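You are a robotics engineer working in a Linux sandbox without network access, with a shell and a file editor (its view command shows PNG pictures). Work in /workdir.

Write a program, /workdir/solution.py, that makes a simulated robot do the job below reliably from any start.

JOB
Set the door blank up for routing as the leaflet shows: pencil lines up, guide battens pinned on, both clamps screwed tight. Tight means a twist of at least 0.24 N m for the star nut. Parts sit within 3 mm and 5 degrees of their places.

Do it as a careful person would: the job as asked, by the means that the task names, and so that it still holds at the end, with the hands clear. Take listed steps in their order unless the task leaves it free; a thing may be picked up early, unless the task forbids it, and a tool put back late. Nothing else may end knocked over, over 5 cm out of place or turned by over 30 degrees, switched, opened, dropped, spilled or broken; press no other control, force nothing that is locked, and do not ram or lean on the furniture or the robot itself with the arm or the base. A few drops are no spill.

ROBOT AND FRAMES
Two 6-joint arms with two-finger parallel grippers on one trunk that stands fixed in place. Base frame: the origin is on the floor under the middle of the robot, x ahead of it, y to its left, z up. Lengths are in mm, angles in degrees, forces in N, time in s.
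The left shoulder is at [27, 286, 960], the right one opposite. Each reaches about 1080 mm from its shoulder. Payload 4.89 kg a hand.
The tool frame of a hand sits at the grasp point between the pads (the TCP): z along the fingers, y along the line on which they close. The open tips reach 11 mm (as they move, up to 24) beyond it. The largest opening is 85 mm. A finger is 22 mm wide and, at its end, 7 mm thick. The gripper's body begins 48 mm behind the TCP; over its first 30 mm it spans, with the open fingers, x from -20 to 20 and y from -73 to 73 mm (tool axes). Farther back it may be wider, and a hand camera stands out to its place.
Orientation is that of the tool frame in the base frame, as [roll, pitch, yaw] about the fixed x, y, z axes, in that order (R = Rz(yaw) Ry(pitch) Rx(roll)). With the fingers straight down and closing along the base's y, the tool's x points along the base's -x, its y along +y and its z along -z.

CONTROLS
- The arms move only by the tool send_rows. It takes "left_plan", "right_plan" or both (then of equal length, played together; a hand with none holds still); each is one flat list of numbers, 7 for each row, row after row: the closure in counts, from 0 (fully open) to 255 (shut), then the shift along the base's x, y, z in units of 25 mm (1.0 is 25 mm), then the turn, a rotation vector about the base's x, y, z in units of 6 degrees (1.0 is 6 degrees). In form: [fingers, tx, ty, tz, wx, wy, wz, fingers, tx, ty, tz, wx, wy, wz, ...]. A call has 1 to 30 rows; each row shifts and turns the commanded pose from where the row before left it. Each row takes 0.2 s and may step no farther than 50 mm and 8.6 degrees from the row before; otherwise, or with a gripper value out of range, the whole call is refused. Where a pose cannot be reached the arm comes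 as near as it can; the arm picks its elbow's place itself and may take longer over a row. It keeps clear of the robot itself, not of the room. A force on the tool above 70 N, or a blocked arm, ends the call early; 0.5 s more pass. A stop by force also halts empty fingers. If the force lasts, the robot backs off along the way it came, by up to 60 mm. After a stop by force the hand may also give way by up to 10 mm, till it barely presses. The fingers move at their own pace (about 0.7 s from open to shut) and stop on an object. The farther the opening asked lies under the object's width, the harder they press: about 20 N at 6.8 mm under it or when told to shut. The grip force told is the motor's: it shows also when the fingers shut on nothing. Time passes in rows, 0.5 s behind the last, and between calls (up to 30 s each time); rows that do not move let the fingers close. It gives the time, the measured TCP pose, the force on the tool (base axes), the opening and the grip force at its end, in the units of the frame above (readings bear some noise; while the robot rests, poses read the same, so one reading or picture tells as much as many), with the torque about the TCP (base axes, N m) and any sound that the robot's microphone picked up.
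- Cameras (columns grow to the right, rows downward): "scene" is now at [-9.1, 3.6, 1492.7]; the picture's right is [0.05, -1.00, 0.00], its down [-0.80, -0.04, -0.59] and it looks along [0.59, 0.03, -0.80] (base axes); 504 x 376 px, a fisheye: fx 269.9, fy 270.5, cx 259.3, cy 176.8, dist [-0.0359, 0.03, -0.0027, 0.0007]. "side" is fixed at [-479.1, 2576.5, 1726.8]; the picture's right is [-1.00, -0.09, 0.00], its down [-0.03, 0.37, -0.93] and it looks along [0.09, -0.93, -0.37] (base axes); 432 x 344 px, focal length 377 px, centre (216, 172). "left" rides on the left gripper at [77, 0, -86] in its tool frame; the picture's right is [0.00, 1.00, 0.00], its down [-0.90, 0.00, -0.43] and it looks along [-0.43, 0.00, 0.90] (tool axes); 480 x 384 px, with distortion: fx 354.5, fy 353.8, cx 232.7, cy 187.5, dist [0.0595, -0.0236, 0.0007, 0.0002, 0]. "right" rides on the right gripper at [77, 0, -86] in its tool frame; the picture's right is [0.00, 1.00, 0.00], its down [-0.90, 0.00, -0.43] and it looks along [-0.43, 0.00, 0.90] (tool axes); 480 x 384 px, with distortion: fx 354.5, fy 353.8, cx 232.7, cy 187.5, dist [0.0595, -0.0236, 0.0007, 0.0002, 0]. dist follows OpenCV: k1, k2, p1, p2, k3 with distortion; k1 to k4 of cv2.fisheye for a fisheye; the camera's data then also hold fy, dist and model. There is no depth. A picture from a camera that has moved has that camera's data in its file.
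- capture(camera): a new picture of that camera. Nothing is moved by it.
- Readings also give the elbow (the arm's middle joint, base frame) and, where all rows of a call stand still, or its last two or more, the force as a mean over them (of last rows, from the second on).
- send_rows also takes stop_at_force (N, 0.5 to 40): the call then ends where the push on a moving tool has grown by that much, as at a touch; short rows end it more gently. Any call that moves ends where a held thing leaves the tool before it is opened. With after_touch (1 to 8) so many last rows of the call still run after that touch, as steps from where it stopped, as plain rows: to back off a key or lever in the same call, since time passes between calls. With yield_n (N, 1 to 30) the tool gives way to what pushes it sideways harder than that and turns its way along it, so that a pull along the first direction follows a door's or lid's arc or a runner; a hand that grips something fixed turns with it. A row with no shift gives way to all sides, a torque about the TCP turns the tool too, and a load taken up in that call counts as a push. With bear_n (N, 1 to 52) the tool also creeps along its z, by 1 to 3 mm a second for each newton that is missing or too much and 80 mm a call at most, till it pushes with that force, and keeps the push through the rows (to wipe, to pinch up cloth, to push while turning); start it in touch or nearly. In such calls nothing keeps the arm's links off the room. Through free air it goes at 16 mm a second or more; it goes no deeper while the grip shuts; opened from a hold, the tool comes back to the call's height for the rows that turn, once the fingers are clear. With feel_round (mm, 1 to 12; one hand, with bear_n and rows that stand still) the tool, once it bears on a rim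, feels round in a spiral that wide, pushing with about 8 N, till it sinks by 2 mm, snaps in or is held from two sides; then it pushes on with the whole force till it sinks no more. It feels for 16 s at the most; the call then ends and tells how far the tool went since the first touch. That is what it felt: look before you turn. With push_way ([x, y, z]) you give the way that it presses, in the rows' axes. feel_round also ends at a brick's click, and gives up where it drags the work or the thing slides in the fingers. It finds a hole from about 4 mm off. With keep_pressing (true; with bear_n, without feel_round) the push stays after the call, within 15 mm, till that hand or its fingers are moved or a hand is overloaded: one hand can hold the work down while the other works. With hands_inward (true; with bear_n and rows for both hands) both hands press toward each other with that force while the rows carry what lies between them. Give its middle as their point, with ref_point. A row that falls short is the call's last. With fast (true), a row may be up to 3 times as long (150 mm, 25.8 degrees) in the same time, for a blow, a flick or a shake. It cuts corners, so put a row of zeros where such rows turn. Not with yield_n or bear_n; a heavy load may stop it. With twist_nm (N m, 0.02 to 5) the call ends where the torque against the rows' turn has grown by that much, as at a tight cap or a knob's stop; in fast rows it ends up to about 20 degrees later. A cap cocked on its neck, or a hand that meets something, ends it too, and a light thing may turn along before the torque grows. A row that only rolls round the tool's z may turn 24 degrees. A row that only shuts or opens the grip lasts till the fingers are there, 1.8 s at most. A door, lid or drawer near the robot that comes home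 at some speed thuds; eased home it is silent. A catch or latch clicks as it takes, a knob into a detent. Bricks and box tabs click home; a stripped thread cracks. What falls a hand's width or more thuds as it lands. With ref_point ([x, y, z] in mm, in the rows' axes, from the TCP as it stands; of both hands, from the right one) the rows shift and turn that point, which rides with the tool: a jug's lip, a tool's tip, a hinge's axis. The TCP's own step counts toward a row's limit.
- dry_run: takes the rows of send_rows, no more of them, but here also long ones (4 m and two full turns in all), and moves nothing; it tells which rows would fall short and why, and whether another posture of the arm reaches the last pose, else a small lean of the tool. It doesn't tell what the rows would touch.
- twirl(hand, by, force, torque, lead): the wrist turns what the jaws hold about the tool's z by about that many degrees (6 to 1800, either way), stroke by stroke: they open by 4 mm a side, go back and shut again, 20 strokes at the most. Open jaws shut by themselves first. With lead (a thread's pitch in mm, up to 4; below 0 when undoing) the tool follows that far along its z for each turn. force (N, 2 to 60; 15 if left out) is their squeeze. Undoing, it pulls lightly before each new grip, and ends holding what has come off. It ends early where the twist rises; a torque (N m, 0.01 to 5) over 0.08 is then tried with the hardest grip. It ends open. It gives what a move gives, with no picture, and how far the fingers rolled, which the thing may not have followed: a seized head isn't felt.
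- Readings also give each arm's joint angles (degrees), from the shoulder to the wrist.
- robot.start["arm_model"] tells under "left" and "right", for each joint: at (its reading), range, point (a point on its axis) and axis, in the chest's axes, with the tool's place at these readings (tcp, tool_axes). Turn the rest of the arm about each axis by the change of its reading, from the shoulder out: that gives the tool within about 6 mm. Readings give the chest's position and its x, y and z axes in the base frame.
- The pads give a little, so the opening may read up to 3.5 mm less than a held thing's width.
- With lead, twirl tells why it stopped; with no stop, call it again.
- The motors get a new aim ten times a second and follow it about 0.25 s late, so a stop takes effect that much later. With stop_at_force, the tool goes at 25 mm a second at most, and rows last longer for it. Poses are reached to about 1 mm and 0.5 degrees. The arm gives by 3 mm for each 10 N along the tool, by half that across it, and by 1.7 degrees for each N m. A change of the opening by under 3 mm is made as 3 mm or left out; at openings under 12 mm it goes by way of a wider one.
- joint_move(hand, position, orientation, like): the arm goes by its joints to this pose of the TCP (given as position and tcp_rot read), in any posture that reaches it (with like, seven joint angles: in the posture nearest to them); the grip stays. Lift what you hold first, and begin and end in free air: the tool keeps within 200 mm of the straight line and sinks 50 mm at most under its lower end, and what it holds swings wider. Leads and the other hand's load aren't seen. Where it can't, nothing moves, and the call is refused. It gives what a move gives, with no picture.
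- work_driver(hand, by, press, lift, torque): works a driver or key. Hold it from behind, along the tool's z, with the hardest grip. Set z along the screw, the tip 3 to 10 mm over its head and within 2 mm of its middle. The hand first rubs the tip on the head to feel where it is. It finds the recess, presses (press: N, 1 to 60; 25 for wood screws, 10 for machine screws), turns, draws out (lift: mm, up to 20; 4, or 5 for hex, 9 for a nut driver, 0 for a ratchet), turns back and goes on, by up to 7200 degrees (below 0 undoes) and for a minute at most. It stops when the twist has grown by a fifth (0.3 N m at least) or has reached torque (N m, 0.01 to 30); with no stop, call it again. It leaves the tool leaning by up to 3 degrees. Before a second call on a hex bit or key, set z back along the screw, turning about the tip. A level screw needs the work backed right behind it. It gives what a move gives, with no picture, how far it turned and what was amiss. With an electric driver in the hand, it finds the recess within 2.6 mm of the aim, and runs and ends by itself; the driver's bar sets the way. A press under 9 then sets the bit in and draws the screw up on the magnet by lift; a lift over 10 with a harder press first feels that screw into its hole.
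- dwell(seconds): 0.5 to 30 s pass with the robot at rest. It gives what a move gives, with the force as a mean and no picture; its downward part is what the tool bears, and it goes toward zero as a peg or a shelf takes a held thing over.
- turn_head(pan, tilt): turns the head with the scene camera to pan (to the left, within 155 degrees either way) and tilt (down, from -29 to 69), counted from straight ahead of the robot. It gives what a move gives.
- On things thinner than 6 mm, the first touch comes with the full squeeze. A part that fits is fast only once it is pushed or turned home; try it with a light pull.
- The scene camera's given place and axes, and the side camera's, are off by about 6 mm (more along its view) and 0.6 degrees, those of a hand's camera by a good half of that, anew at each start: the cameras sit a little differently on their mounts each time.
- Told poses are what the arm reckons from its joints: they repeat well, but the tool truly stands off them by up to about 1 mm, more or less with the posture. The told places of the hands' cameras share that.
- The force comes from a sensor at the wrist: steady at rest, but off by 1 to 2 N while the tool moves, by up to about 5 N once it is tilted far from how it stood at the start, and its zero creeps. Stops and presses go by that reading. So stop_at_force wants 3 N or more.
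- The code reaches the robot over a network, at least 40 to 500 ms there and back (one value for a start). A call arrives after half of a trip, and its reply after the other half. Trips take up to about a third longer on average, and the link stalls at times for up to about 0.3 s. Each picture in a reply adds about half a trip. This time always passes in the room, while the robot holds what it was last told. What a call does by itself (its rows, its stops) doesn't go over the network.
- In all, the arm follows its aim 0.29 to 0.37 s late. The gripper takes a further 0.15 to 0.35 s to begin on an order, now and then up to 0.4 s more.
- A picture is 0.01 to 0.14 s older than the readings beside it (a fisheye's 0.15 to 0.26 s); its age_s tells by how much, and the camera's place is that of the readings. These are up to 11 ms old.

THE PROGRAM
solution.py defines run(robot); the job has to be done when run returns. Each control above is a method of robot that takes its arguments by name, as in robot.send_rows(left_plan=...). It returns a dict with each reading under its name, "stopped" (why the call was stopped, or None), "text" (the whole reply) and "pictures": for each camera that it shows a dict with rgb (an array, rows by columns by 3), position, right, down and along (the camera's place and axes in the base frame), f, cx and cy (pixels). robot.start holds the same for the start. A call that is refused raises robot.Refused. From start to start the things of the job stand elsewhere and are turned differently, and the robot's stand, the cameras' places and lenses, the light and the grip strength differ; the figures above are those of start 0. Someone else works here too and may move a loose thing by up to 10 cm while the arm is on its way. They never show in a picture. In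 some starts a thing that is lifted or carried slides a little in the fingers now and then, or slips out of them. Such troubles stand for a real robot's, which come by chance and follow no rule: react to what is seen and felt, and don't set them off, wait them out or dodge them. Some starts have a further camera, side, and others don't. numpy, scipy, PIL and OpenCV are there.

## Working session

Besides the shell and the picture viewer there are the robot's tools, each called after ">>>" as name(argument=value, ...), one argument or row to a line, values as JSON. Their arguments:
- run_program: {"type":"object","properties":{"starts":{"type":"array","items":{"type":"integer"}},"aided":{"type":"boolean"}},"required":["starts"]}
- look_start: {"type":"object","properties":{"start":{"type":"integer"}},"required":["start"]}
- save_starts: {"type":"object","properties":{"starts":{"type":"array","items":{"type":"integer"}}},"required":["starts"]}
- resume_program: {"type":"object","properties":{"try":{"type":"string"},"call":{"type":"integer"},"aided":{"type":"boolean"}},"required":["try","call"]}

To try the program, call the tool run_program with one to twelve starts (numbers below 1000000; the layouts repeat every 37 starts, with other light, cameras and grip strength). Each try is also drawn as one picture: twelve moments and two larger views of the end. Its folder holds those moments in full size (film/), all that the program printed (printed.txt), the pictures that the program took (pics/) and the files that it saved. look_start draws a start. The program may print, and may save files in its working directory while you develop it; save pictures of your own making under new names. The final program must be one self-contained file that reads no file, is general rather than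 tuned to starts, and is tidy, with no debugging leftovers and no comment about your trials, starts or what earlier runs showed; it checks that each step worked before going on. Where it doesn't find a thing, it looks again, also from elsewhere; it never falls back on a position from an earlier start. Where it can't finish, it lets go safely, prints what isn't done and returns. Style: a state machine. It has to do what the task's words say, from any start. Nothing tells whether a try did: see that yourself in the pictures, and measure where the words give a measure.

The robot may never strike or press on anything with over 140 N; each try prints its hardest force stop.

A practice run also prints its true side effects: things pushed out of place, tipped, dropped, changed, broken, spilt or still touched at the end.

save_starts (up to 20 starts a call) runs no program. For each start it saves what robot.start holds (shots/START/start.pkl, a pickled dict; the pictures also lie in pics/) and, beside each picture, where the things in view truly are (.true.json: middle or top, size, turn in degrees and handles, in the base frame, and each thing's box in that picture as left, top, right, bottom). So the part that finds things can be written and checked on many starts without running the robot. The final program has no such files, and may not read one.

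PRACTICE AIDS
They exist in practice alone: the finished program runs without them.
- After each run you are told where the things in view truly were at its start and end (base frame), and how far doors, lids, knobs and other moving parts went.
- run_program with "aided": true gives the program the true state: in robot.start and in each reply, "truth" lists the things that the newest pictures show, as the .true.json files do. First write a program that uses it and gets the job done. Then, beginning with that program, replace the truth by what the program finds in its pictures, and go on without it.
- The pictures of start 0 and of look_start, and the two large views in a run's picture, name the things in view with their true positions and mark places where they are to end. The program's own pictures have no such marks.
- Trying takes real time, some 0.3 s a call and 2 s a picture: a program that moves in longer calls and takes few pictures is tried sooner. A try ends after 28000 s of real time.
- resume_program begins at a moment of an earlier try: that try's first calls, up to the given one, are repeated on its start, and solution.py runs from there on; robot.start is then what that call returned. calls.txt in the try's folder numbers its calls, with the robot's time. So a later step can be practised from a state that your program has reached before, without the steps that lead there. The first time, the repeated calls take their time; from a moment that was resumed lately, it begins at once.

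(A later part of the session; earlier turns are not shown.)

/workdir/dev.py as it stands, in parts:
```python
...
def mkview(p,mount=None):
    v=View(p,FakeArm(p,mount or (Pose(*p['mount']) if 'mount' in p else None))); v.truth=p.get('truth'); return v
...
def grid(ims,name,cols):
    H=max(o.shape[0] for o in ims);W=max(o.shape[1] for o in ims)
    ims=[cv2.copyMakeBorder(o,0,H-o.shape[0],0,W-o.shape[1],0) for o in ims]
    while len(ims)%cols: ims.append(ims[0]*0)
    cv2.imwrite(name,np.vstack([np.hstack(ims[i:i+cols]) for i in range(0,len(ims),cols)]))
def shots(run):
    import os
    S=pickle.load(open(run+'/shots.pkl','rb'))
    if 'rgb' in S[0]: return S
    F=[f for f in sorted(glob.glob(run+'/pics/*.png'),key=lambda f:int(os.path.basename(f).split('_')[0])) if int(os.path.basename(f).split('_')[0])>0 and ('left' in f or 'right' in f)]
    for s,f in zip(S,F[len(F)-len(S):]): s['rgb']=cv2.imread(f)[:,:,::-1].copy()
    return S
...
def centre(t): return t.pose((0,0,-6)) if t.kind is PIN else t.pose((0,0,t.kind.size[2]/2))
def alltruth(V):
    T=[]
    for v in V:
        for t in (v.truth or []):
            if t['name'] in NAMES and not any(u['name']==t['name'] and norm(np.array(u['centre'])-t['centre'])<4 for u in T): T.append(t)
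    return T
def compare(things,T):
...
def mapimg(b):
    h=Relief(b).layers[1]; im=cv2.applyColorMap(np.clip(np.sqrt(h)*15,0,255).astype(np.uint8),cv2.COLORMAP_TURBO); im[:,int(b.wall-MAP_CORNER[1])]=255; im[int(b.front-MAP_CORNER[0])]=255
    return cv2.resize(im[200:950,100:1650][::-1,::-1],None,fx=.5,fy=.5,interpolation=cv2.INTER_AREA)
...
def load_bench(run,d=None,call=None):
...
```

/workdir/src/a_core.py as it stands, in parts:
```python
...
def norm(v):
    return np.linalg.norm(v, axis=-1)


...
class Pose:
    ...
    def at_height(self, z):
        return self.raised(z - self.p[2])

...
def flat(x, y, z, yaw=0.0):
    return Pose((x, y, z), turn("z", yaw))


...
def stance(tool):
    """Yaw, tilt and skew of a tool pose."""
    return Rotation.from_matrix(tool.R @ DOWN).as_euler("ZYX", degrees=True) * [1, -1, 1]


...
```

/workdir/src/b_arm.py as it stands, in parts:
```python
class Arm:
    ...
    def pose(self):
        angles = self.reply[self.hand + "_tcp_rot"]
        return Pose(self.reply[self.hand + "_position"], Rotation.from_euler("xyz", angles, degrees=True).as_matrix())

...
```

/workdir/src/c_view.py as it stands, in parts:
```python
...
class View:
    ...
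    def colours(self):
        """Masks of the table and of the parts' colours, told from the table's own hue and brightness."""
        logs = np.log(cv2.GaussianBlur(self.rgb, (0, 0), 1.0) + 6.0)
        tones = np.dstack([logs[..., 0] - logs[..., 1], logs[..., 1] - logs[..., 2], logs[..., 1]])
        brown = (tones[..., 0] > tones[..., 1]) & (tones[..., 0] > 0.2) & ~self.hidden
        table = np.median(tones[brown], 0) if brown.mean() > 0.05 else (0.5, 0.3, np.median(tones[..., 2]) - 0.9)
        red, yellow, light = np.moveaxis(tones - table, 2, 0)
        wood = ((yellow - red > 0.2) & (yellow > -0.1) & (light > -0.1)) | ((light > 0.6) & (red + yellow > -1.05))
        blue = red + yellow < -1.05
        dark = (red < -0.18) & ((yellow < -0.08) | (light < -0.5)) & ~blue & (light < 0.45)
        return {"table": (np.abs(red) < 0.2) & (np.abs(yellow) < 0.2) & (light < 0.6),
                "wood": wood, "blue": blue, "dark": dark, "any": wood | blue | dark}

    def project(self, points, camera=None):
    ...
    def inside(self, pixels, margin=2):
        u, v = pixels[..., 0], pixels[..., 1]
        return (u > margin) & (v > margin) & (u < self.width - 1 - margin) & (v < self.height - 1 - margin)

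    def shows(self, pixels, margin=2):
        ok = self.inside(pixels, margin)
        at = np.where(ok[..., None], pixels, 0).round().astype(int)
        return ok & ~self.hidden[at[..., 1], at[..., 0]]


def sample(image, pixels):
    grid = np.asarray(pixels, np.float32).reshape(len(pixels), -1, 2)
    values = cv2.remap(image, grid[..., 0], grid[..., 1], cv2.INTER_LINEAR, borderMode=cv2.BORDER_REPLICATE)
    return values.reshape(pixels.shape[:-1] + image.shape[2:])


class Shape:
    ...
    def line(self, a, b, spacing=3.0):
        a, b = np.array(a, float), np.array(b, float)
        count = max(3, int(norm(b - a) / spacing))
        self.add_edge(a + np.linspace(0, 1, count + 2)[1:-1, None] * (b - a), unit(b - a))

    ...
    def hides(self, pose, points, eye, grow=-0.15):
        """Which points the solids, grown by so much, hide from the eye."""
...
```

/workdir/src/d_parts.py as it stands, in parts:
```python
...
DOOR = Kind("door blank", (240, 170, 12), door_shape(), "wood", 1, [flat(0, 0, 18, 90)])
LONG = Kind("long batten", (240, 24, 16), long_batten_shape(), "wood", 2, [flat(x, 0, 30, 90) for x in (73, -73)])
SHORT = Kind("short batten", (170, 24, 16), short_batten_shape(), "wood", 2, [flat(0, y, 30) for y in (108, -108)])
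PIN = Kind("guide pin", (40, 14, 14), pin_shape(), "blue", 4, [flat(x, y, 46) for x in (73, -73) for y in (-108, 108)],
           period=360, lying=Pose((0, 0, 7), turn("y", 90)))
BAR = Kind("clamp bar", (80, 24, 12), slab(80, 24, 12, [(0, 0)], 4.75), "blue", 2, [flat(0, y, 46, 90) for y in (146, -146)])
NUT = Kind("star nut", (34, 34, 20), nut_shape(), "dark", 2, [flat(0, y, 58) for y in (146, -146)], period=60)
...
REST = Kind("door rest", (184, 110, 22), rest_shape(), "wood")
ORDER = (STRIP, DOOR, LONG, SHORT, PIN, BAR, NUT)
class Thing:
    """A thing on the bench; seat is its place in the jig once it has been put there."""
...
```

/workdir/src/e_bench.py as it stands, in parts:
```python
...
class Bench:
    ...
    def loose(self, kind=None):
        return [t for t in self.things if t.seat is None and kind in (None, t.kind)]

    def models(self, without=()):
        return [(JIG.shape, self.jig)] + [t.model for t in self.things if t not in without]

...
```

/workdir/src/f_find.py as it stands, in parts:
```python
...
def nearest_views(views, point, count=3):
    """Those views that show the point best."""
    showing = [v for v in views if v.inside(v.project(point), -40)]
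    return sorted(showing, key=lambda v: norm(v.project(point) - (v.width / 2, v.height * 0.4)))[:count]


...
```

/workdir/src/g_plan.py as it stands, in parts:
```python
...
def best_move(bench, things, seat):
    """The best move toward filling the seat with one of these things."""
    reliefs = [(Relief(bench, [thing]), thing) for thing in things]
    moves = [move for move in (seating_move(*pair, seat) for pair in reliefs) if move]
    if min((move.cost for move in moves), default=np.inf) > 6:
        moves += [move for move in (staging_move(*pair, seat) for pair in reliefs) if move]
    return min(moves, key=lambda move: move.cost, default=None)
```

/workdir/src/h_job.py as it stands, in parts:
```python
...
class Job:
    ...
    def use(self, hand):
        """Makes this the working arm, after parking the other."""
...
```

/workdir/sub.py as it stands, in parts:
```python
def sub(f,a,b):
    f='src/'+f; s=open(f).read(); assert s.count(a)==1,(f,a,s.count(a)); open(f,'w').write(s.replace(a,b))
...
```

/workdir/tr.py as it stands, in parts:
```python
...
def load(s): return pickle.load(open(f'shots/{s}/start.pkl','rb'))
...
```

```bash
cd /workdir && cat dev.py t15.py build.sh mkresume.py sub.py show.py ov.py
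```

```text
import pickle,glob
for _f in sorted(glob.glob('src/[a-g]_*.py')): exec(compile(open(_f).read(),_f,'exec'))
np.set_printoptions(precision=2,suppress=True,linewidth=170)
class FakeArm:
    def __init__(s,p,mount=None): s.pose=Pose(*p['tcp']); s.opening=p.get('opening',85.2); s.mount=mount or MOUNT; s.hand=p['cam']
def mkview(p,mount=None):
    v=View(p,FakeArm(p,mount or (Pose(*p['mount']) if 'mount' in p else None))); v.truth=p.get('truth'); return v
def overlay(v,items,f=3,others=(),mask=False):
    im=cv2.resize(v.rgb.astype(np.uint8)[:,:,::-1],None,fx=f,fy=f,interpolation=cv2.INTER_CUBIC)
    if mask:
        cs,_=cv2.findContours(cv2.resize(v.hidden.astype(np.uint8),None,fx=f,fy=f,interpolation=0),0,2); cv2.drawContours(im,cs,-1,(255,0,255),1)
    for sh,pose in items:
        t=Trace(v,sh,pose,others)
        for u in t.pixels: cv2.circle(im,tuple(((u+.5)*f-.5).round().astype(int)),1,(0,255,0),-1)
    return im[::-1,::-1].copy()
def grid(ims,name,cols):
    H=max(o.shape[0] for o in ims);W=max(o.shape[1] for o in ims)
    ims=[cv2.copyMakeBorder(o,0,H-o.shape[0],0,W-o.shape[1],0) for o in ims]
    while len(ims)%cols: ims.append(ims[0]*0)
    cv2.imwrite(name,np.vstack([np.hstack(ims[i:i+cols]) for i in range(0,len(ims),cols)]))
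def shots(run):
    import os
    S=pickle.load(open(run+'/shots.pkl','rb'))
    if 'rgb' in S[0]: return S
    F=[f for f in sorted(glob.glob(run+'/pics/*.png'),key=lambda f:int(os.path.basename(f).split('_')[0])) if int(os.path.basename(f).split('_')[0])>0 and ('left' in f or 'right' in f)]
    for s,f in zip(S,F[len(F)-len(S):]): s['rgb']=cv2.imread(f)[:,:,::-1].copy()
    return S
NAMES={'door blank':DOOR,'backing strip':STRIP,'long guide batten':LONG,'short guide batten':SHORT,'guide pin':PIN,'clamp bar':BAR,'star nut':NUT,'guide pin block':BLOCK}
def centre(t): return t.pose((0,0,-6)) if t.kind is PIN else t.pose((0,0,t.kind.size[2]/2))
def alltruth(V):
    T=[]
    for v in V:
        for t in (v.truth or []):
            if t['name'] in NAMES and not any(u['name']==t['name'] and norm(np.array(u['centre'])-t['centre'])<4 for u in T): T.append(t)
    return T
def compare(things,T):
    out=[];used=set()
    for t in T:
        c=[(norm(centre(u)-t['centre']),i) for i,u in enumerate(things) if u.kind is NAMES[t['name']]]
        d,i=min(c,default=(99,-1))
        if d>8: out.append('MISS %s %s'%(t['name'],t['centre']))
        else:
            used.add(i)
            if d>1.6: out.append('off %s %s'%(t['name'],(centre(things[i])-t['centre']).round(1)))
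    return out+['EXTRA %s'%u for i,u in enumerate(things) if i not in used]
def mapimg(b):
    h=Relief(b).layers[1]; im=cv2.applyColorMap(np.clip(np.sqrt(h)*15,0,255).astype(np.uint8),cv2.COLORMAP_TURBO); im[:,int(b.wall-MAP_CORNER[1])]=255; im[int(b.front-MAP_CORNER[0])]=255
    return cv2.resize(im[200:950,100:1650][::-1,::-1],None,fx=.5,fy=.5,interpolation=cv2.INTER_AREA)
import zlib
KINDS={k.name:k for k in ORDER+(BLOCK,REST)}
def load_bench(run,d=None,call=None):
    SN,maps=pickle.loads(zlib.decompress(open(run+'/snaps.pkl','rb').read()))
    d=d or SN[call]
    b=Bench(d['table'],d['wall']); b.front=d['front']; b.jig=Pose(*d['jig'])
    for n,p,s in d['things']:
        t=Thing(KINDS[n],Pose(*p)); t.seat=None if s is None else t.kind.seats[s]; b.things.append(t)
    b.clutter,b.backdrop=maps[0].astype(np.float32),maps[1]
    return b
exec(open('dev.py').read())
from tr import truth
import sys,time
JY=pickle.load(open('jigs.pkl','rb'))
def bench(s):
    jx,jy=JY[s]; b=Bench(740,jy-620); b.front=596; b.jig=flat(jx,jy,755)
    for t in truth(s):
        k=NAMES.get(t['name'])
        if k is None: continue
        c=np.array(t['centre'])
        if k is PIN: p=flat(c[0],c[1],c[2]-7,t['yaw']-90)*Pose((6,0,0))*PIN.lying
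        else: p=flat(c[0],c[1],c[2]-k.size[2]/2,t['yaw']+(90 if k is SHORT else 0))
        if not any(u.kind is k and norm(u.pose.p-p.p)<5 for u in b.things): b.things.append(Thing(k,p))
    return b
if __name__=='__main__':
  for s in eval(sys.argv[1]):
    b=bench(s); log=[]; t0=time.time()
    for k in ORDER:
        for seat in k.seats:
            for n in range(3):
                if not b.loose(k): break
                m=best_move(b,b.loose(k),seat)
                if m is None: log.append('\033[31mFAIL %s %s\033[0m'%(k.name,[t.pose.p.round()[:2] for t in b.loose(k)])); b.things.remove(b.loose(k)[0]); break
                st=stance(m.tool).round(); 
                if m.seat is None or m.cost>4: log.append('%s%s:%s c%.1f t%d s%d o%d'%('~' if m.seat is None else '',k.name.split()[-1 if k not in(LONG,SHORT,DOOR) else 0],m.hand[0],m.cost,st[1],st[2],m.opening))
                if m.seat is None: m.thing.pose=m.target; continue
                if k is DOOR: b.things.append(Thing(REST,m.thing.pose.at_height(740)))
                m.thing.pose=b.jig*m.target; m.thing.seat=seat; break
    print(s,'%.0fs'%(time.time()-t0),' | '.join(log),flush=True)
#!/bin/bash
# usage: build.sh [extra files]
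cat src/[a-w]_*.py "$@" > solution.py && python3 -m py_compile solution.py && wc -l solution.py
import sys,pickle,zlib,base64
SN,maps=pickle.loads(zlib.decompress(open(sys.argv[1]+'/snaps.pkl','rb').read())); c=int(sys.argv[2])
plain=lambda x: x.tolist() if hasattr(x,'tolist') else {k:plain(v) for k,v in x.items()} if isinstance(x,dict) else type(x)(plain(v) for v in x) if isinstance(x,(list,tuple)) else x
open('src/y_resume.py','w').write('RESUME[0]=%r\n'%base64.b85encode(zlib.compress(pickle.dumps((c,plain(SN[c]),maps)),9)))
def sub(f,a,b):
    f='src/'+f; s=open(f).read(); assert s.count(a)==1,(f,a,s.count(a)); open(f,'w').write(s.replace(a,b))
def between(f,a,b,new):
    f='src/'+f; s=open(f).read(); i=s.index(a); j=s.index(b,i) if b else len(s); open(f,'w').write(s[:i]+new+s[j:])
import sys
exec(open('dev.py').read())
def sheet(ims,name,cols=3,f=1.0):
    out=[]
    for i,im in ims:
        im=cv2.resize(im[::-1,::-1,::-1],None,fx=f,fy=f,interpolation=cv2.INTER_AREA if f<1 else cv2.INTER_CUBIC); cv2.putText(im,str(i),(5,20),0,0.6,(0,255,255),2); out.append(im)
    grid(out,name,cols)
if __name__=='__main__':
    S=shots(sys.argv[1]); idx=[i for i in eval(sys.argv[2]) if i<len(S)]
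    sheet([('%d %s'%(i,S[i]['tag']),S[i]['rgb']) for i in idx],'v/a.png',int(sys.argv[3]),float(sys.argv[4]))
# usage: ov.py run "idx" cols scale  -- pictures with the models (held, things) drawn
import sys
exec(open('dev.py').read())
R=sys.argv[1]; S=shots(R); out=[]; f=float(sys.argv[4])
for i in eval(sys.argv[2]):
    s=S[i]; v=mkview(s); j=s['job']; items=[]
    if j['jig'] is not None and len(sys.argv)<6:
        b=load_bench(R,j); items=[t.model for t in b.things if t.kind.name==j['kind']]
        if j['held'] is not None: items=[(KINDS[j['kind']].shape,v.tool*Pose(*j['held']))]
    im=cv2.resize(v.rgb.astype(np.uint8)[:,:,::-1],None,fx=f,fy=f,interpolation=cv2.INTER_CUBIC)
    for sh,p in items:
        for u in Trace(v,sh,p).pixels: im[tuple(((u[::-1]+.5)*f-.5).round().astype(int))]=(0,255,0)
    im=im[::-1,::-1].copy(); cv2.putText(im,'%d %s'%(i,s['tag']),(5,20),0,0.6,(0,255,255),2); out.append(im)
grid(out,'v/a.png',int(sys.argv[3]))
```

```bash
cd /workdir && cat tr.py && cat > t22.py <<'E'
exec(open('dev.py').read())
import sys
for R in sorted(glob.glob('runs/012_*'),key=lambda r:int(r.split('start')[1])):
    S=shots(R); V=[mkview(s) for s in S]
    SN,_=pickle.loads(zlib.decompress(open(R+'/snaps.pkl','rb').read()))
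    b=load_bench(R,call=min(SN))
    print(R,len(b.things),'wall %.0f front %.0f'%(b.wall,b.front),compare(b.things,alltruth(V)))
E
python3 t22.py; ls runs/012_start5; cat runs/012_start5/printed.txt | head -30
```

```text
import json,glob,pickle,numpy as np
def truth(s):
    T=[]
    for f in glob.glob(f'shots/{s}/pics/*.true.json'):
        for t in json.load(open(f))['things']:
            if not any(u['name']==t['name'] and u['centre']==t['centre'] for u in T): T.append(t)
    return T
def load(s): return pickle.load(open(f'shots/{s}/start.pkl','rb'))
if __name__=='__main__':
    from collections import defaultdict
    D=defaultdict(list)
    for s in range(37):
        try: d=load(s)
        except: continue
        print(s,d['left_position'],d['left_tcp_rot'],d['right_position'],d['right_tcp_rot'],d['head pan, tilt'],list(d['pictures']),d['chest position'],len(truth(s)))
        for t in truth(s): D[t['name']].append((s,*t['centre'],t['yaw'],t['tilt'],*t['size']))
    for k,v in D.items():
        v=np.array(v); print(k,len(v),v.min(0)[1:],v.max(0)[1:])
    for k in ['door blank','guide pin block']:
        print(k)
        for r in D[k]: print(r)
runs/012_start3 16 wall -609 front 596 ['off long guide batten [-1.5  0.7  0. ]', 'off star nut [-1.3  1.   0.5]']
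runs/012_start5 15 wall -657 front 596 ['MISS clamp bar [786.0, -358.0, 746.0]']
runs/012_start6 16 wall -659 front 596 []
runs/012_start11 16 wall -659 front 596 ['off guide pin [1.9 0.6 0.5]']
runs/012_start12 16 wall -659 front 596 ['off guide pin [1.6 0.2 0.5]']
runs/012_start17 15 wall -661 front 596 ['off guide pin [1.5 0.6 0.7]', 'MISS guide pin [859.0, 193.0, 747.0]', 'MISS clamp bar [719.0, -410.0, 746.0]', 'off star nut [1.6 0.5 0.7]', 'EXTRA guide pin at (867.5, 192.5, 752.8; yaw 159.83, lean 136.93)']
runs/012_start22 16 wall -659 front 594 ['off guide pin [-1.   1.5  0.1]', 'off guide pin [-1.4  1.8  0.3]']
runs/012_start24 16 wall -659 front 596 []
runs/012_start26 16 wall -657 front 596 ['MISS guide pin [729.0, 318.0, 759.0]', 'EXTRA guide pin at (725.9, 334.9, 747.2; yaw -83.02, lean 90.00)']
runs/012_start28 16 wall -659 front 596 []
runs/012_start29 16 wall -659 front 596 ['off door blank [-0.4  1.8  0.8]', 'off guide pin [-0.5  2.4  0.1]']
runs/012_start33 16 wall -659 front 596 ['off star nut [0.3 1.5 0.6]']
calls.txt
film
film.png
log.txt
pics
printed.txt
shots.pkl
snaps.pkl
solution.py
seated 0 calls 33 real 117 []
```

```bash
cd /workdir && cat > t23.py <<'E'
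# crops of survey views around a base-frame point
exec(open('dev.py').read())
import sys
def crops(R,pt,n=3,half=60,f=3,S=None):
    S=S or shots(R); V=[mkview(s) for s in S]; out=[]
    for v in nearest_views([v for v in V if v.inside(v.project(np.array(pt,float)))],np.array(pt,float),n):
        u=v.project(np.array(pt,float)); im=cv2.getRectSubPix(v.rgb.astype(np.uint8),(2*half,2*half),tuple(map(float,u)))
        out.append(cv2.resize(im[::-1,::-1,::-1],None,fx=f,fy=f,interpolation=cv2.INTER_CUBIC))
    while len(out)<n: out.append(np.zeros((2*half*f,2*half*f,3),np.uint8))
    return out
if __name__=='__main__':
    ims=[]
    for R,pt in (('runs/012_start5',(786,-358,746)),('runs/012_start17',(859,193,747)),('runs/012_start17',(719,-410,746)),('runs/012_start26',(729,318,759))):
        ims+=crops(R,pt,2)
    grid(ims,'v/a.png',4)
E
python3 t23.py
```

```text
(no output)
```

View /workdir/v/a.png

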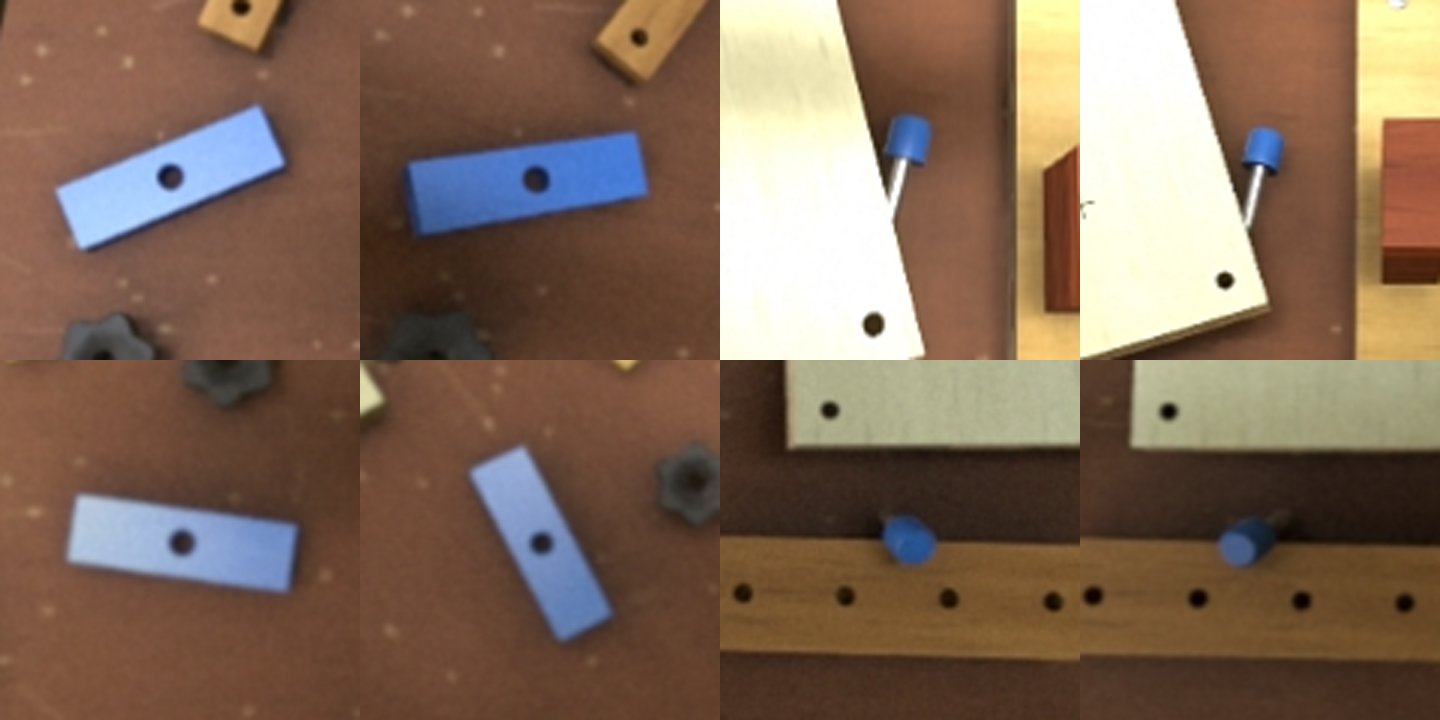

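```bash
cd /workdir && cat > t24.py <<'E'
exec(open('dev.py').read())
import sys
rows=[]
for R in sorted(glob.glob('runs/012_*')):
    S=shots(R); V=[mkview(s) for s in S]
    SN,_=pickle.loads(zlib.decompress(open(R+'/snaps.pkl','rb').read())); b=load_bench(R,call=min(SN))
    T=alltruth(V)
    for t in T:
        if t['name']=='clamp bar' and not any(u.kind is BAR and norm(centre(u)-t['centre'])<5 for u in b.things): b.things.append(Thing(BAR,flat(*t['centre'][:2],740,t['yaw'])))
    for v in V:
        logs=np.log(cv2.GaussianBlur(v.rgb,(0,0),1.0)+6.0)
        tones=np.dstack([logs[...,0]-logs[...,1],logs[...,1]-logs[...,2],logs[...,1]])
        brown=(tones[...,0]>tones[...,1])&(tones[...,0]>0.2)&~v.hidden
        table=np.median(tones[brown],0) if brown.mean()>0.05 else np.array((0.5,0.3,np.median(tones[...,2])-0.9))
        for u in b.things:
            L,W,H=u.kind.size
            pts=u.pose([(0,0,7)]) if u.kind is PIN else u.pose([(10,0,H),(-10,0,H),(0,10,H),(0,-10,H)]) if u.kind is NUT else u.pose([(x*L/3.2,y*W/5,H) for x in(-1,1) for y in (-1,1)])
            px=v.project(pts); ok=v.shows(px)
            for sh,p in b.models([u]): ok&=~sh.hides(p,pts,v.camera.p)
            if ok.all(): rows.append((u.kind.name,int(R.split('start')[1]),*sample(tones,px).mean(0),*table))
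pickle.dump(rows,open('v/col.pkl','wb'))
import matplotlib; matplotlib.use('Agg'); import matplotlib.pyplot as plt
fig,ax=plt.subplots(1,3,figsize=(18,6))
for k in sorted(set(r[0] for r in rows)):
    a=np.array([r[2:] for r in rows if r[0]==k]); rel=a[:,:3]-a[:,3:]
    ax[0].scatter(a[:,0],a[:,1],s=6,label=k); ax[1].scatter(rel[:,0],rel[:,1],s=6); ax[2].scatter(rel[:,0]+rel[:,1],rel[:,2],s=6)
a=np.array([r[5:] for r in rows]); ax[0].scatter(a[:,0],a[:,1],s=3,c='k'); ax[0].legend()
for x in ax: x.grid()
plt.tight_layout(); plt.savefig('v/a.png',dpi=80)
E
python3 t24.py
```

```text
Traceback (most recent call last):
  File "/workdir/t24.py", line 22, in <module>
    import matplotlib; matplotlib.use('Agg'); import matplotlib.pyplot as plt
    ^^^^^^^^^^^^^^^^^
ModuleNotFoundError: No module named 'matplotlib'
```

View /workdir/v/a.png

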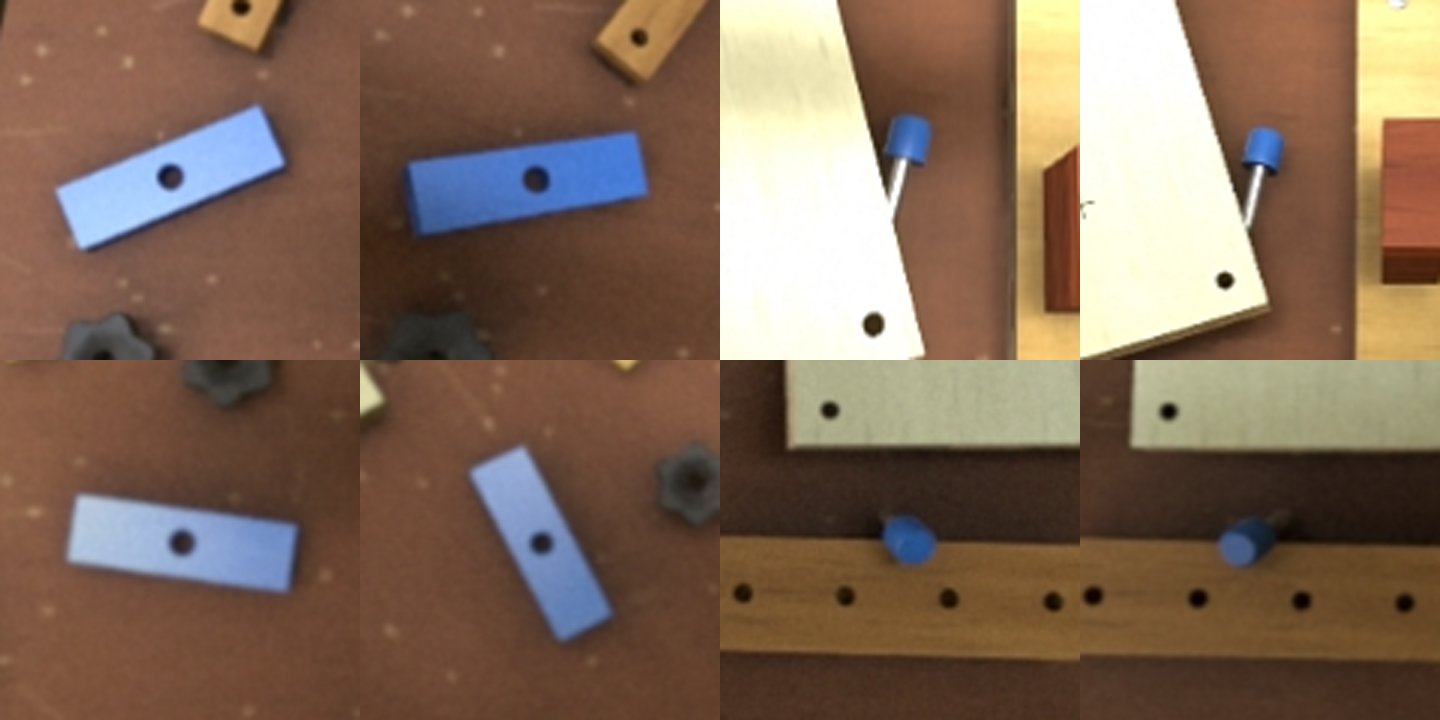

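```bash
cd /workdir && cat > t25.py <<'E'
import pickle,numpy as np,cv2
rows=pickle.load(open('v/col.pkl','rb'))
C={'clamp bar':(255,0,0),'guide pin':(255,200,0),'star nut':(0,0,0),'door blank':(0,180,0),'backing strip':(0,140,255),'long batten':(0,0,255),'short batten':(200,0,200),'pin block':(0,90,140)}
def panel(fx,fy,xr,yr,tab=False):
    im=np.full((480,480,3),255,np.uint8); P=lambda x,y:(int((x-xr[0])/(xr[1]-xr[0])*480),int(480-(y-yr[0])/(yr[1]-yr[0])*480))
    for g in np.arange(-3,3,0.5):
        cv2.line(im,P(g,-9),P(g,9),(210,)*3); cv2.line(im,P(-9,g),P(9,g),(210,)*3); cv2.putText(im,str(g),(P(g,0)[0],475),0,.35,(0,0,0)); cv2.putText(im,str(g),(0,P(0,g)[1]),0,.35,(0,0,0))
    for r in rows:
        a=np.array(r[2:]); cv2.circle(im,P(fx(a),fy(a)),2,C[r[0]],-1)
        if tab: cv2.circle(im,P(a[3],a[4]),1,(150,150,150),-1)
    return im
cv2.imwrite('v/a.png',np.hstack([panel(lambda a:a[0],lambda a:a[1],(-1.1,1),(-1.1,1),True),panel(lambda a:a[0]-a[3],lambda a:a[1]-a[4],(-1.5,.5),(-1.3,.7)),panel(lambda a:a[0]+a[1],lambda a:a[2]-a[5],(-2,1.5),(-1.3,1.8))]))
for k in ('clamp bar','guide pin','star nut','door blank'):
    a=np.array([r[2:] for r in rows if r[0]==k]); print(k,len(a),np.percentile(a[:,0]+a[:,1],[0,1,5,50,95,99,100]).round(2),np.percentile(a[:,0]+a[:,1]-a[:,3]-a[:,4],[0,1,5,50,95,99,100]).round(2))
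E
python3 t25.py
```

```text
clamp bar 58 [-1.15 -1.12 -1.09 -0.8  -0.43 -0.35 -0.33] [-1.92 -1.9  -1.86 -1.57 -1.17 -1.06 -1.05]
guide pin 113 [-1.17 -1.16 -1.14 -0.85 -0.55  0.46  0.82] [-1.84 -1.83 -1.8  -1.57 -1.31 -0.28  0.14]
star nut 58 [-0.    0.03  0.09  0.24  0.38  0.4   0.42] [-0.64 -0.63 -0.6  -0.53 -0.41 -0.37 -0.37]
door blank 13 [0.05 0.06 0.1  0.22 0.27 0.32 0.33] [-0.7  -0.69 -0.65 -0.5  -0.41 -0.36 -0.35]
```

View /workdir/v/a.png

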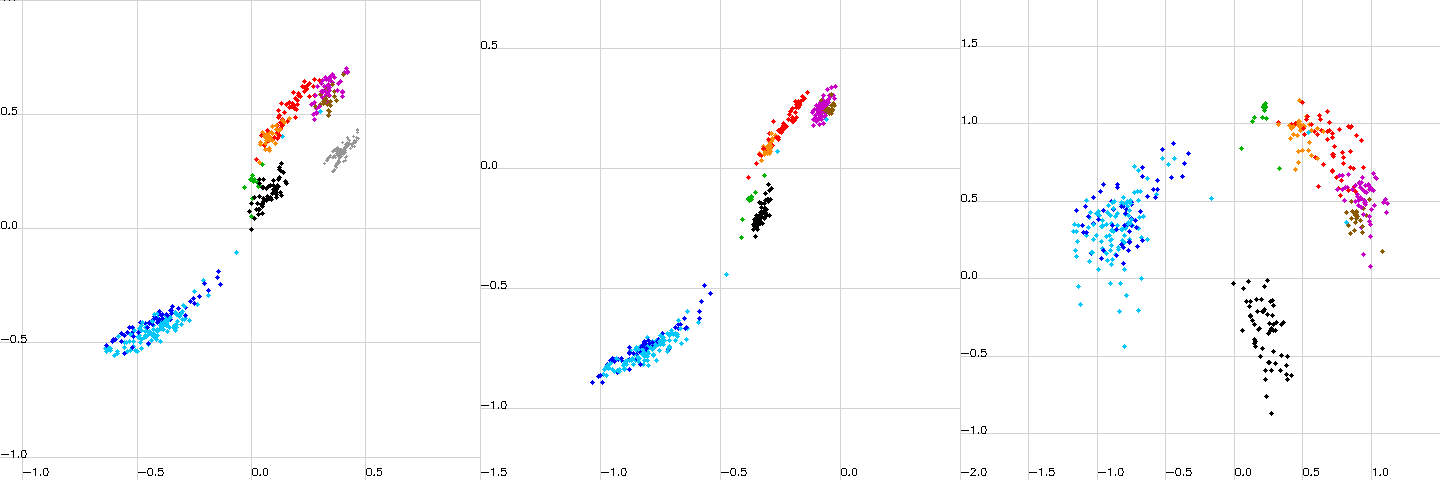

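```bash
cd /workdir && python3 - <<'E'
from sub import *
sub('c_view.py','''        wood = ((yellow - red > 0.2) & (yellow > -0.1) & (light > -0.1)) | ((light > 0.6) & (red + yellow > -1.05))
        blue = red + yellow < -1.05
''','''        blue = red + yellow + tones[..., 0] + tones[..., 1] < -1.12
        wood = ((yellow - red > 0.2) & (yellow > -0.1) & (light > -0.1)) | ((light > 0.6) & ~blue)
''')
E
cat > t26.py <<'E'
exec(open('dev.py').read())
import sys,time
def plan_all(b):
    log=[]
    for k in ORDER:
        for seat in k.seats:
            for n in range(3):
                if not b.loose(k): break
                m=best_move(b,b.loose(k),seat)
                if m is None: log.append('FAIL %s %s'%(k.name,[(t.pose.p.round()[:2],round(t.pose.yaw)) for t in b.loose(k)])); b.things.remove(b.loose(k)[0]); break
                st=stance(m.tool).round(); 
                if m.seat is None or m.cost>4: log.append('%s%s:%s c%.1f t%d s%d o%d'%('~' if m.seat is None else '',k.name.split()[-1 if k not in(LONG,SHORT,DOOR) else 0],m.hand[0],m.cost,st[1],st[2],m.opening))
                if m.seat is None: m.thing.pose=m.target; continue
                if k is DOOR: b.things.append(Thing(REST,m.thing.pose.at_height(740)))
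                m.thing.pose=b.jig*m.target; m.thing.seat=seat; break
    return log
if __name__=='__main__':
  ims=[]
  for R in sorted(glob.glob('runs/012_*'),key=lambda r:int(r.split('start')[1])):
    b=load_bench(R,call=min(pickle.loads(zlib.decompress(open(R+'/snaps.pkl','rb').read()))[0])); t0=time.time()
    im=mapimg(b); cv2.putText(im,R.split('start')[1],(5,25),0,.8,(255,255,255),2); ims.append(cv2.resize(im,None,fx=.7,fy=.7,interpolation=cv2.INTER_AREA))
    log=plan_all(b); print(R,'%.0fs'%(time.time()-t0),' | '.join(log),flush=True)
  grid(ims,'v/a.png',3)
E
python3 t26.py
```

```text
runs/012_start3 2s short:r c4.5 t22 s0 o35 | ~short:r c8.7 t-8 s-13 o32 | ~pin:l c4.4 t-22 s0 o25 | FAIL guide pin [(array([789., 214.]), 171)] | ~nut:r c2.0 t0 s0 o50
runs/012_start5 2s ~long:r c6.8 t-8 s-7 o32 | FAIL long batten [(array([964., -31.]), 86)] | pin:l c4.9 t-45 s0 o25 | ~nut:r c2.0 t0 s0 o50
runs/012_start6 2s ~long:r c4.6 t8 s0 o42 | short:r c6.0 t0 s0 o30 | ~pin:l c4.6 t0 s0 o25 | ~pin:l c7.0 t8 s0 o58 | ~nut:r c2.0 t0 s0 o50
runs/012_start11 1s ~pin:l c5.9 t0 s0 o58 | FAIL guide pin [(array([784., 179.]), 34)] | ~nut:r c2.0 t0 s0 o50 | ~nut:r c2.7 t15 s0 o50
runs/012_start12 2s ~short:r c9.3 t15 s-13 o32 | ~pin:l c3.5 t0 s0 o32 | FAIL guide pin [(array([899., 166.]), 19)] | ~nut:r c2.0 t0 s0 o50 | ~nut:r c2.2 t8 s0 o50
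runs/012_start17 2s ~long:r c5.1 t8 s0 o42 | ~short:r c6.5 t-8 s-7 o32 | ~short:r c7.3 t15 s-7 o32 | FAIL guide pin [(array([709., 318.]), -67), (array([868., 193.]), 160)] | FAIL guide pin [(array([868., 193.]), 160)] | ~nut:r c2.0 t0 s0 o50
runs/012_start22 2s pin:l c4.3 t-52 s0 o20 | ~pin:r c6.0 t8 s0 o20 | ~pin:l c6.5 t8 s0 o51 | ~pin:l c12.0 t-22 s0 o58 | ~nut:r c2.1 t0 s0 o50
runs/012_start24 2s ~pin:l c2.2 t0 s0 o32 | FAIL guide pin [(array([724.,  50.]), -67)] | ~nut:r c2.0 t0 s0 o50 | ~nut:r c2.9 t-15 s0 o50
runs/012_start26 2s ~short:r c7.6 t15 s7 o32 | ~pin:r c2.2 t0 s0 o32 | FAIL guide pin [(array([726., 335.]), -83)] | ~nut:r c2.0 t0 s0 o50
runs/012_start28 1s short:r c5.8 t30 s0 o42 | ~nut:r c2.0 t0 s0 o50 | ~nut:r c5.4 t22 s0 o43
runs/012_start29 2s ~pin:r c2.5 t0 s0 o32 | FAIL guide pin [(array([722., 100.]), 113), (array([704., 333.]), -123)] | FAIL guide pin [(array([704., 333.]), -123)] | ~nut:r c2.0 t0 s0 o50 | ~nut:r c2.2 t8 s0 o50
runs/012_start33 1s long:r c6.0 t30 s0 o42 | FAIL short batten [(array([1060., -493.]), 74)] | ~nut:r c2.0 t0 s0 o50
```

View /workdir/v/a.png

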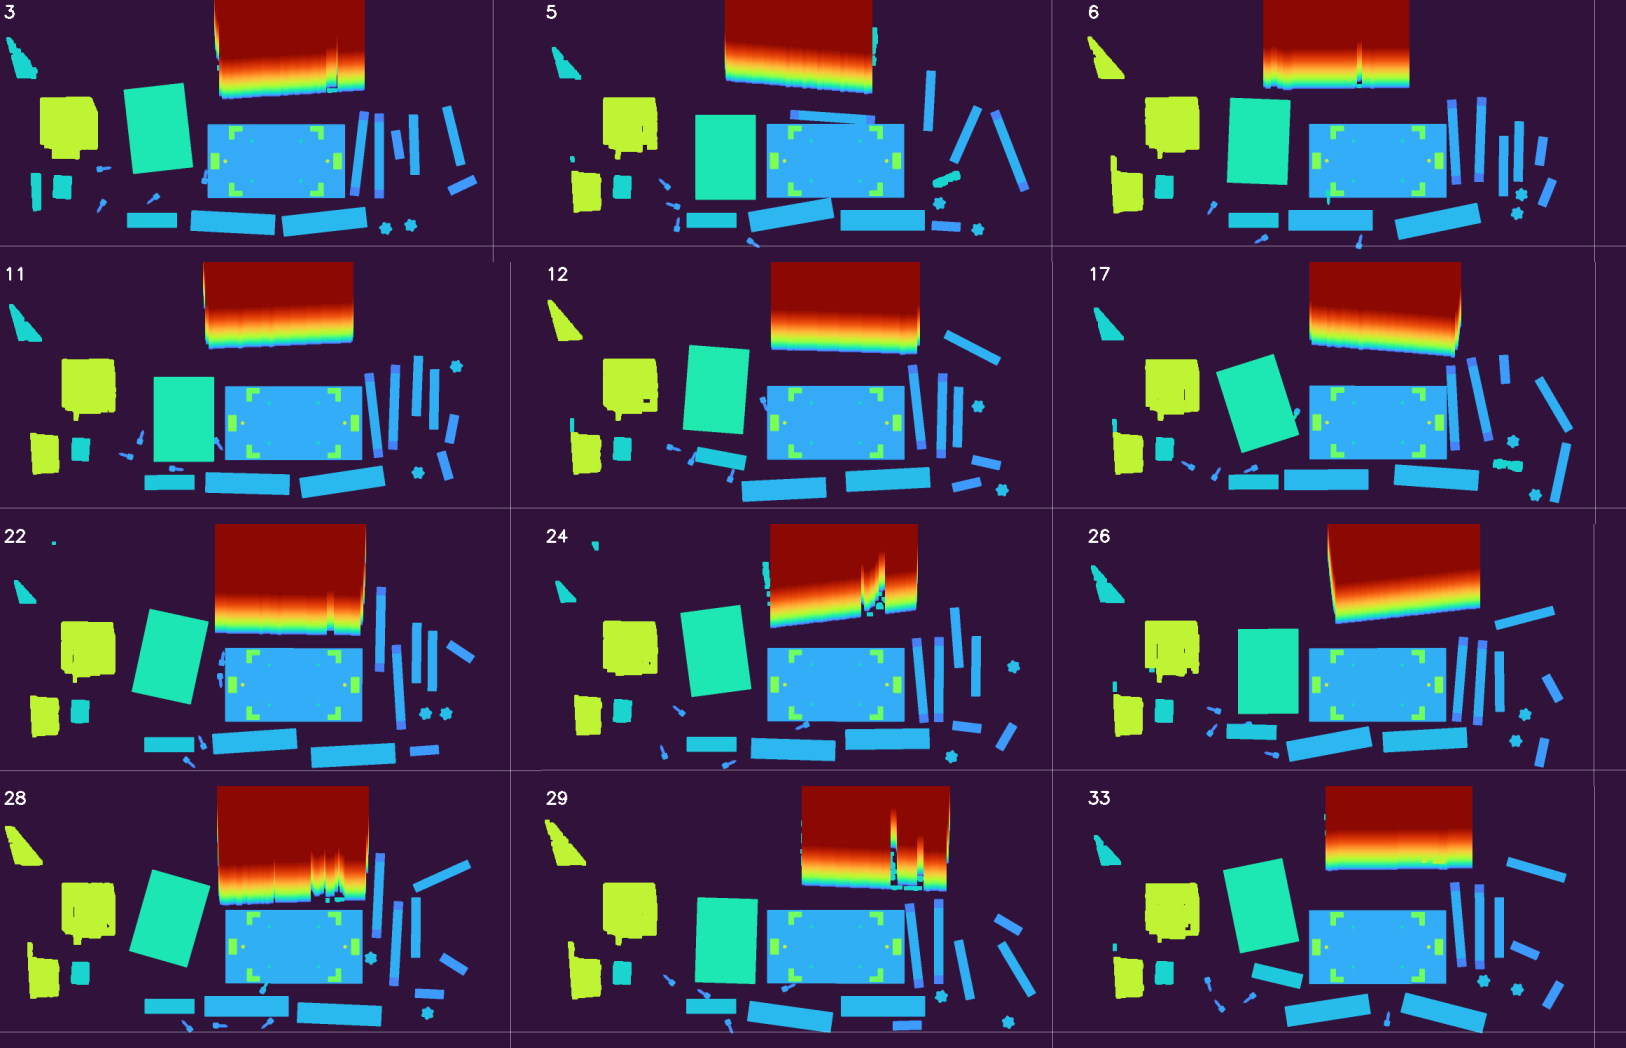

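```bash
cd /workdir && cat > t27.py <<'E'
exec(open('dev.py').read())
exec(open('t23.py').read().split("if __name__")[0].split('import sys')[1])
ims=[]
for s,pt in ((3,(789,214)),(11,(784,179)),(12,(899,166)),(17,(709,318)),(24,(724,50)),(29,(722,100)),(29,(704,333)),(22,(900,170)),(22,(840,172)),(6,(735,100)),(28,(722,40)),(12,(715,255))):
    im=crops('runs/012_start%d'%s,(*pt,747),1,half=45,f=3)[0]; cv2.putText(im,str(s),(5,25),0,.8,(0,255,255),2); ims.append(im)
grid(ims,'v/a.png',6)
E
python3 t27.py
```

```text
(no output)
```

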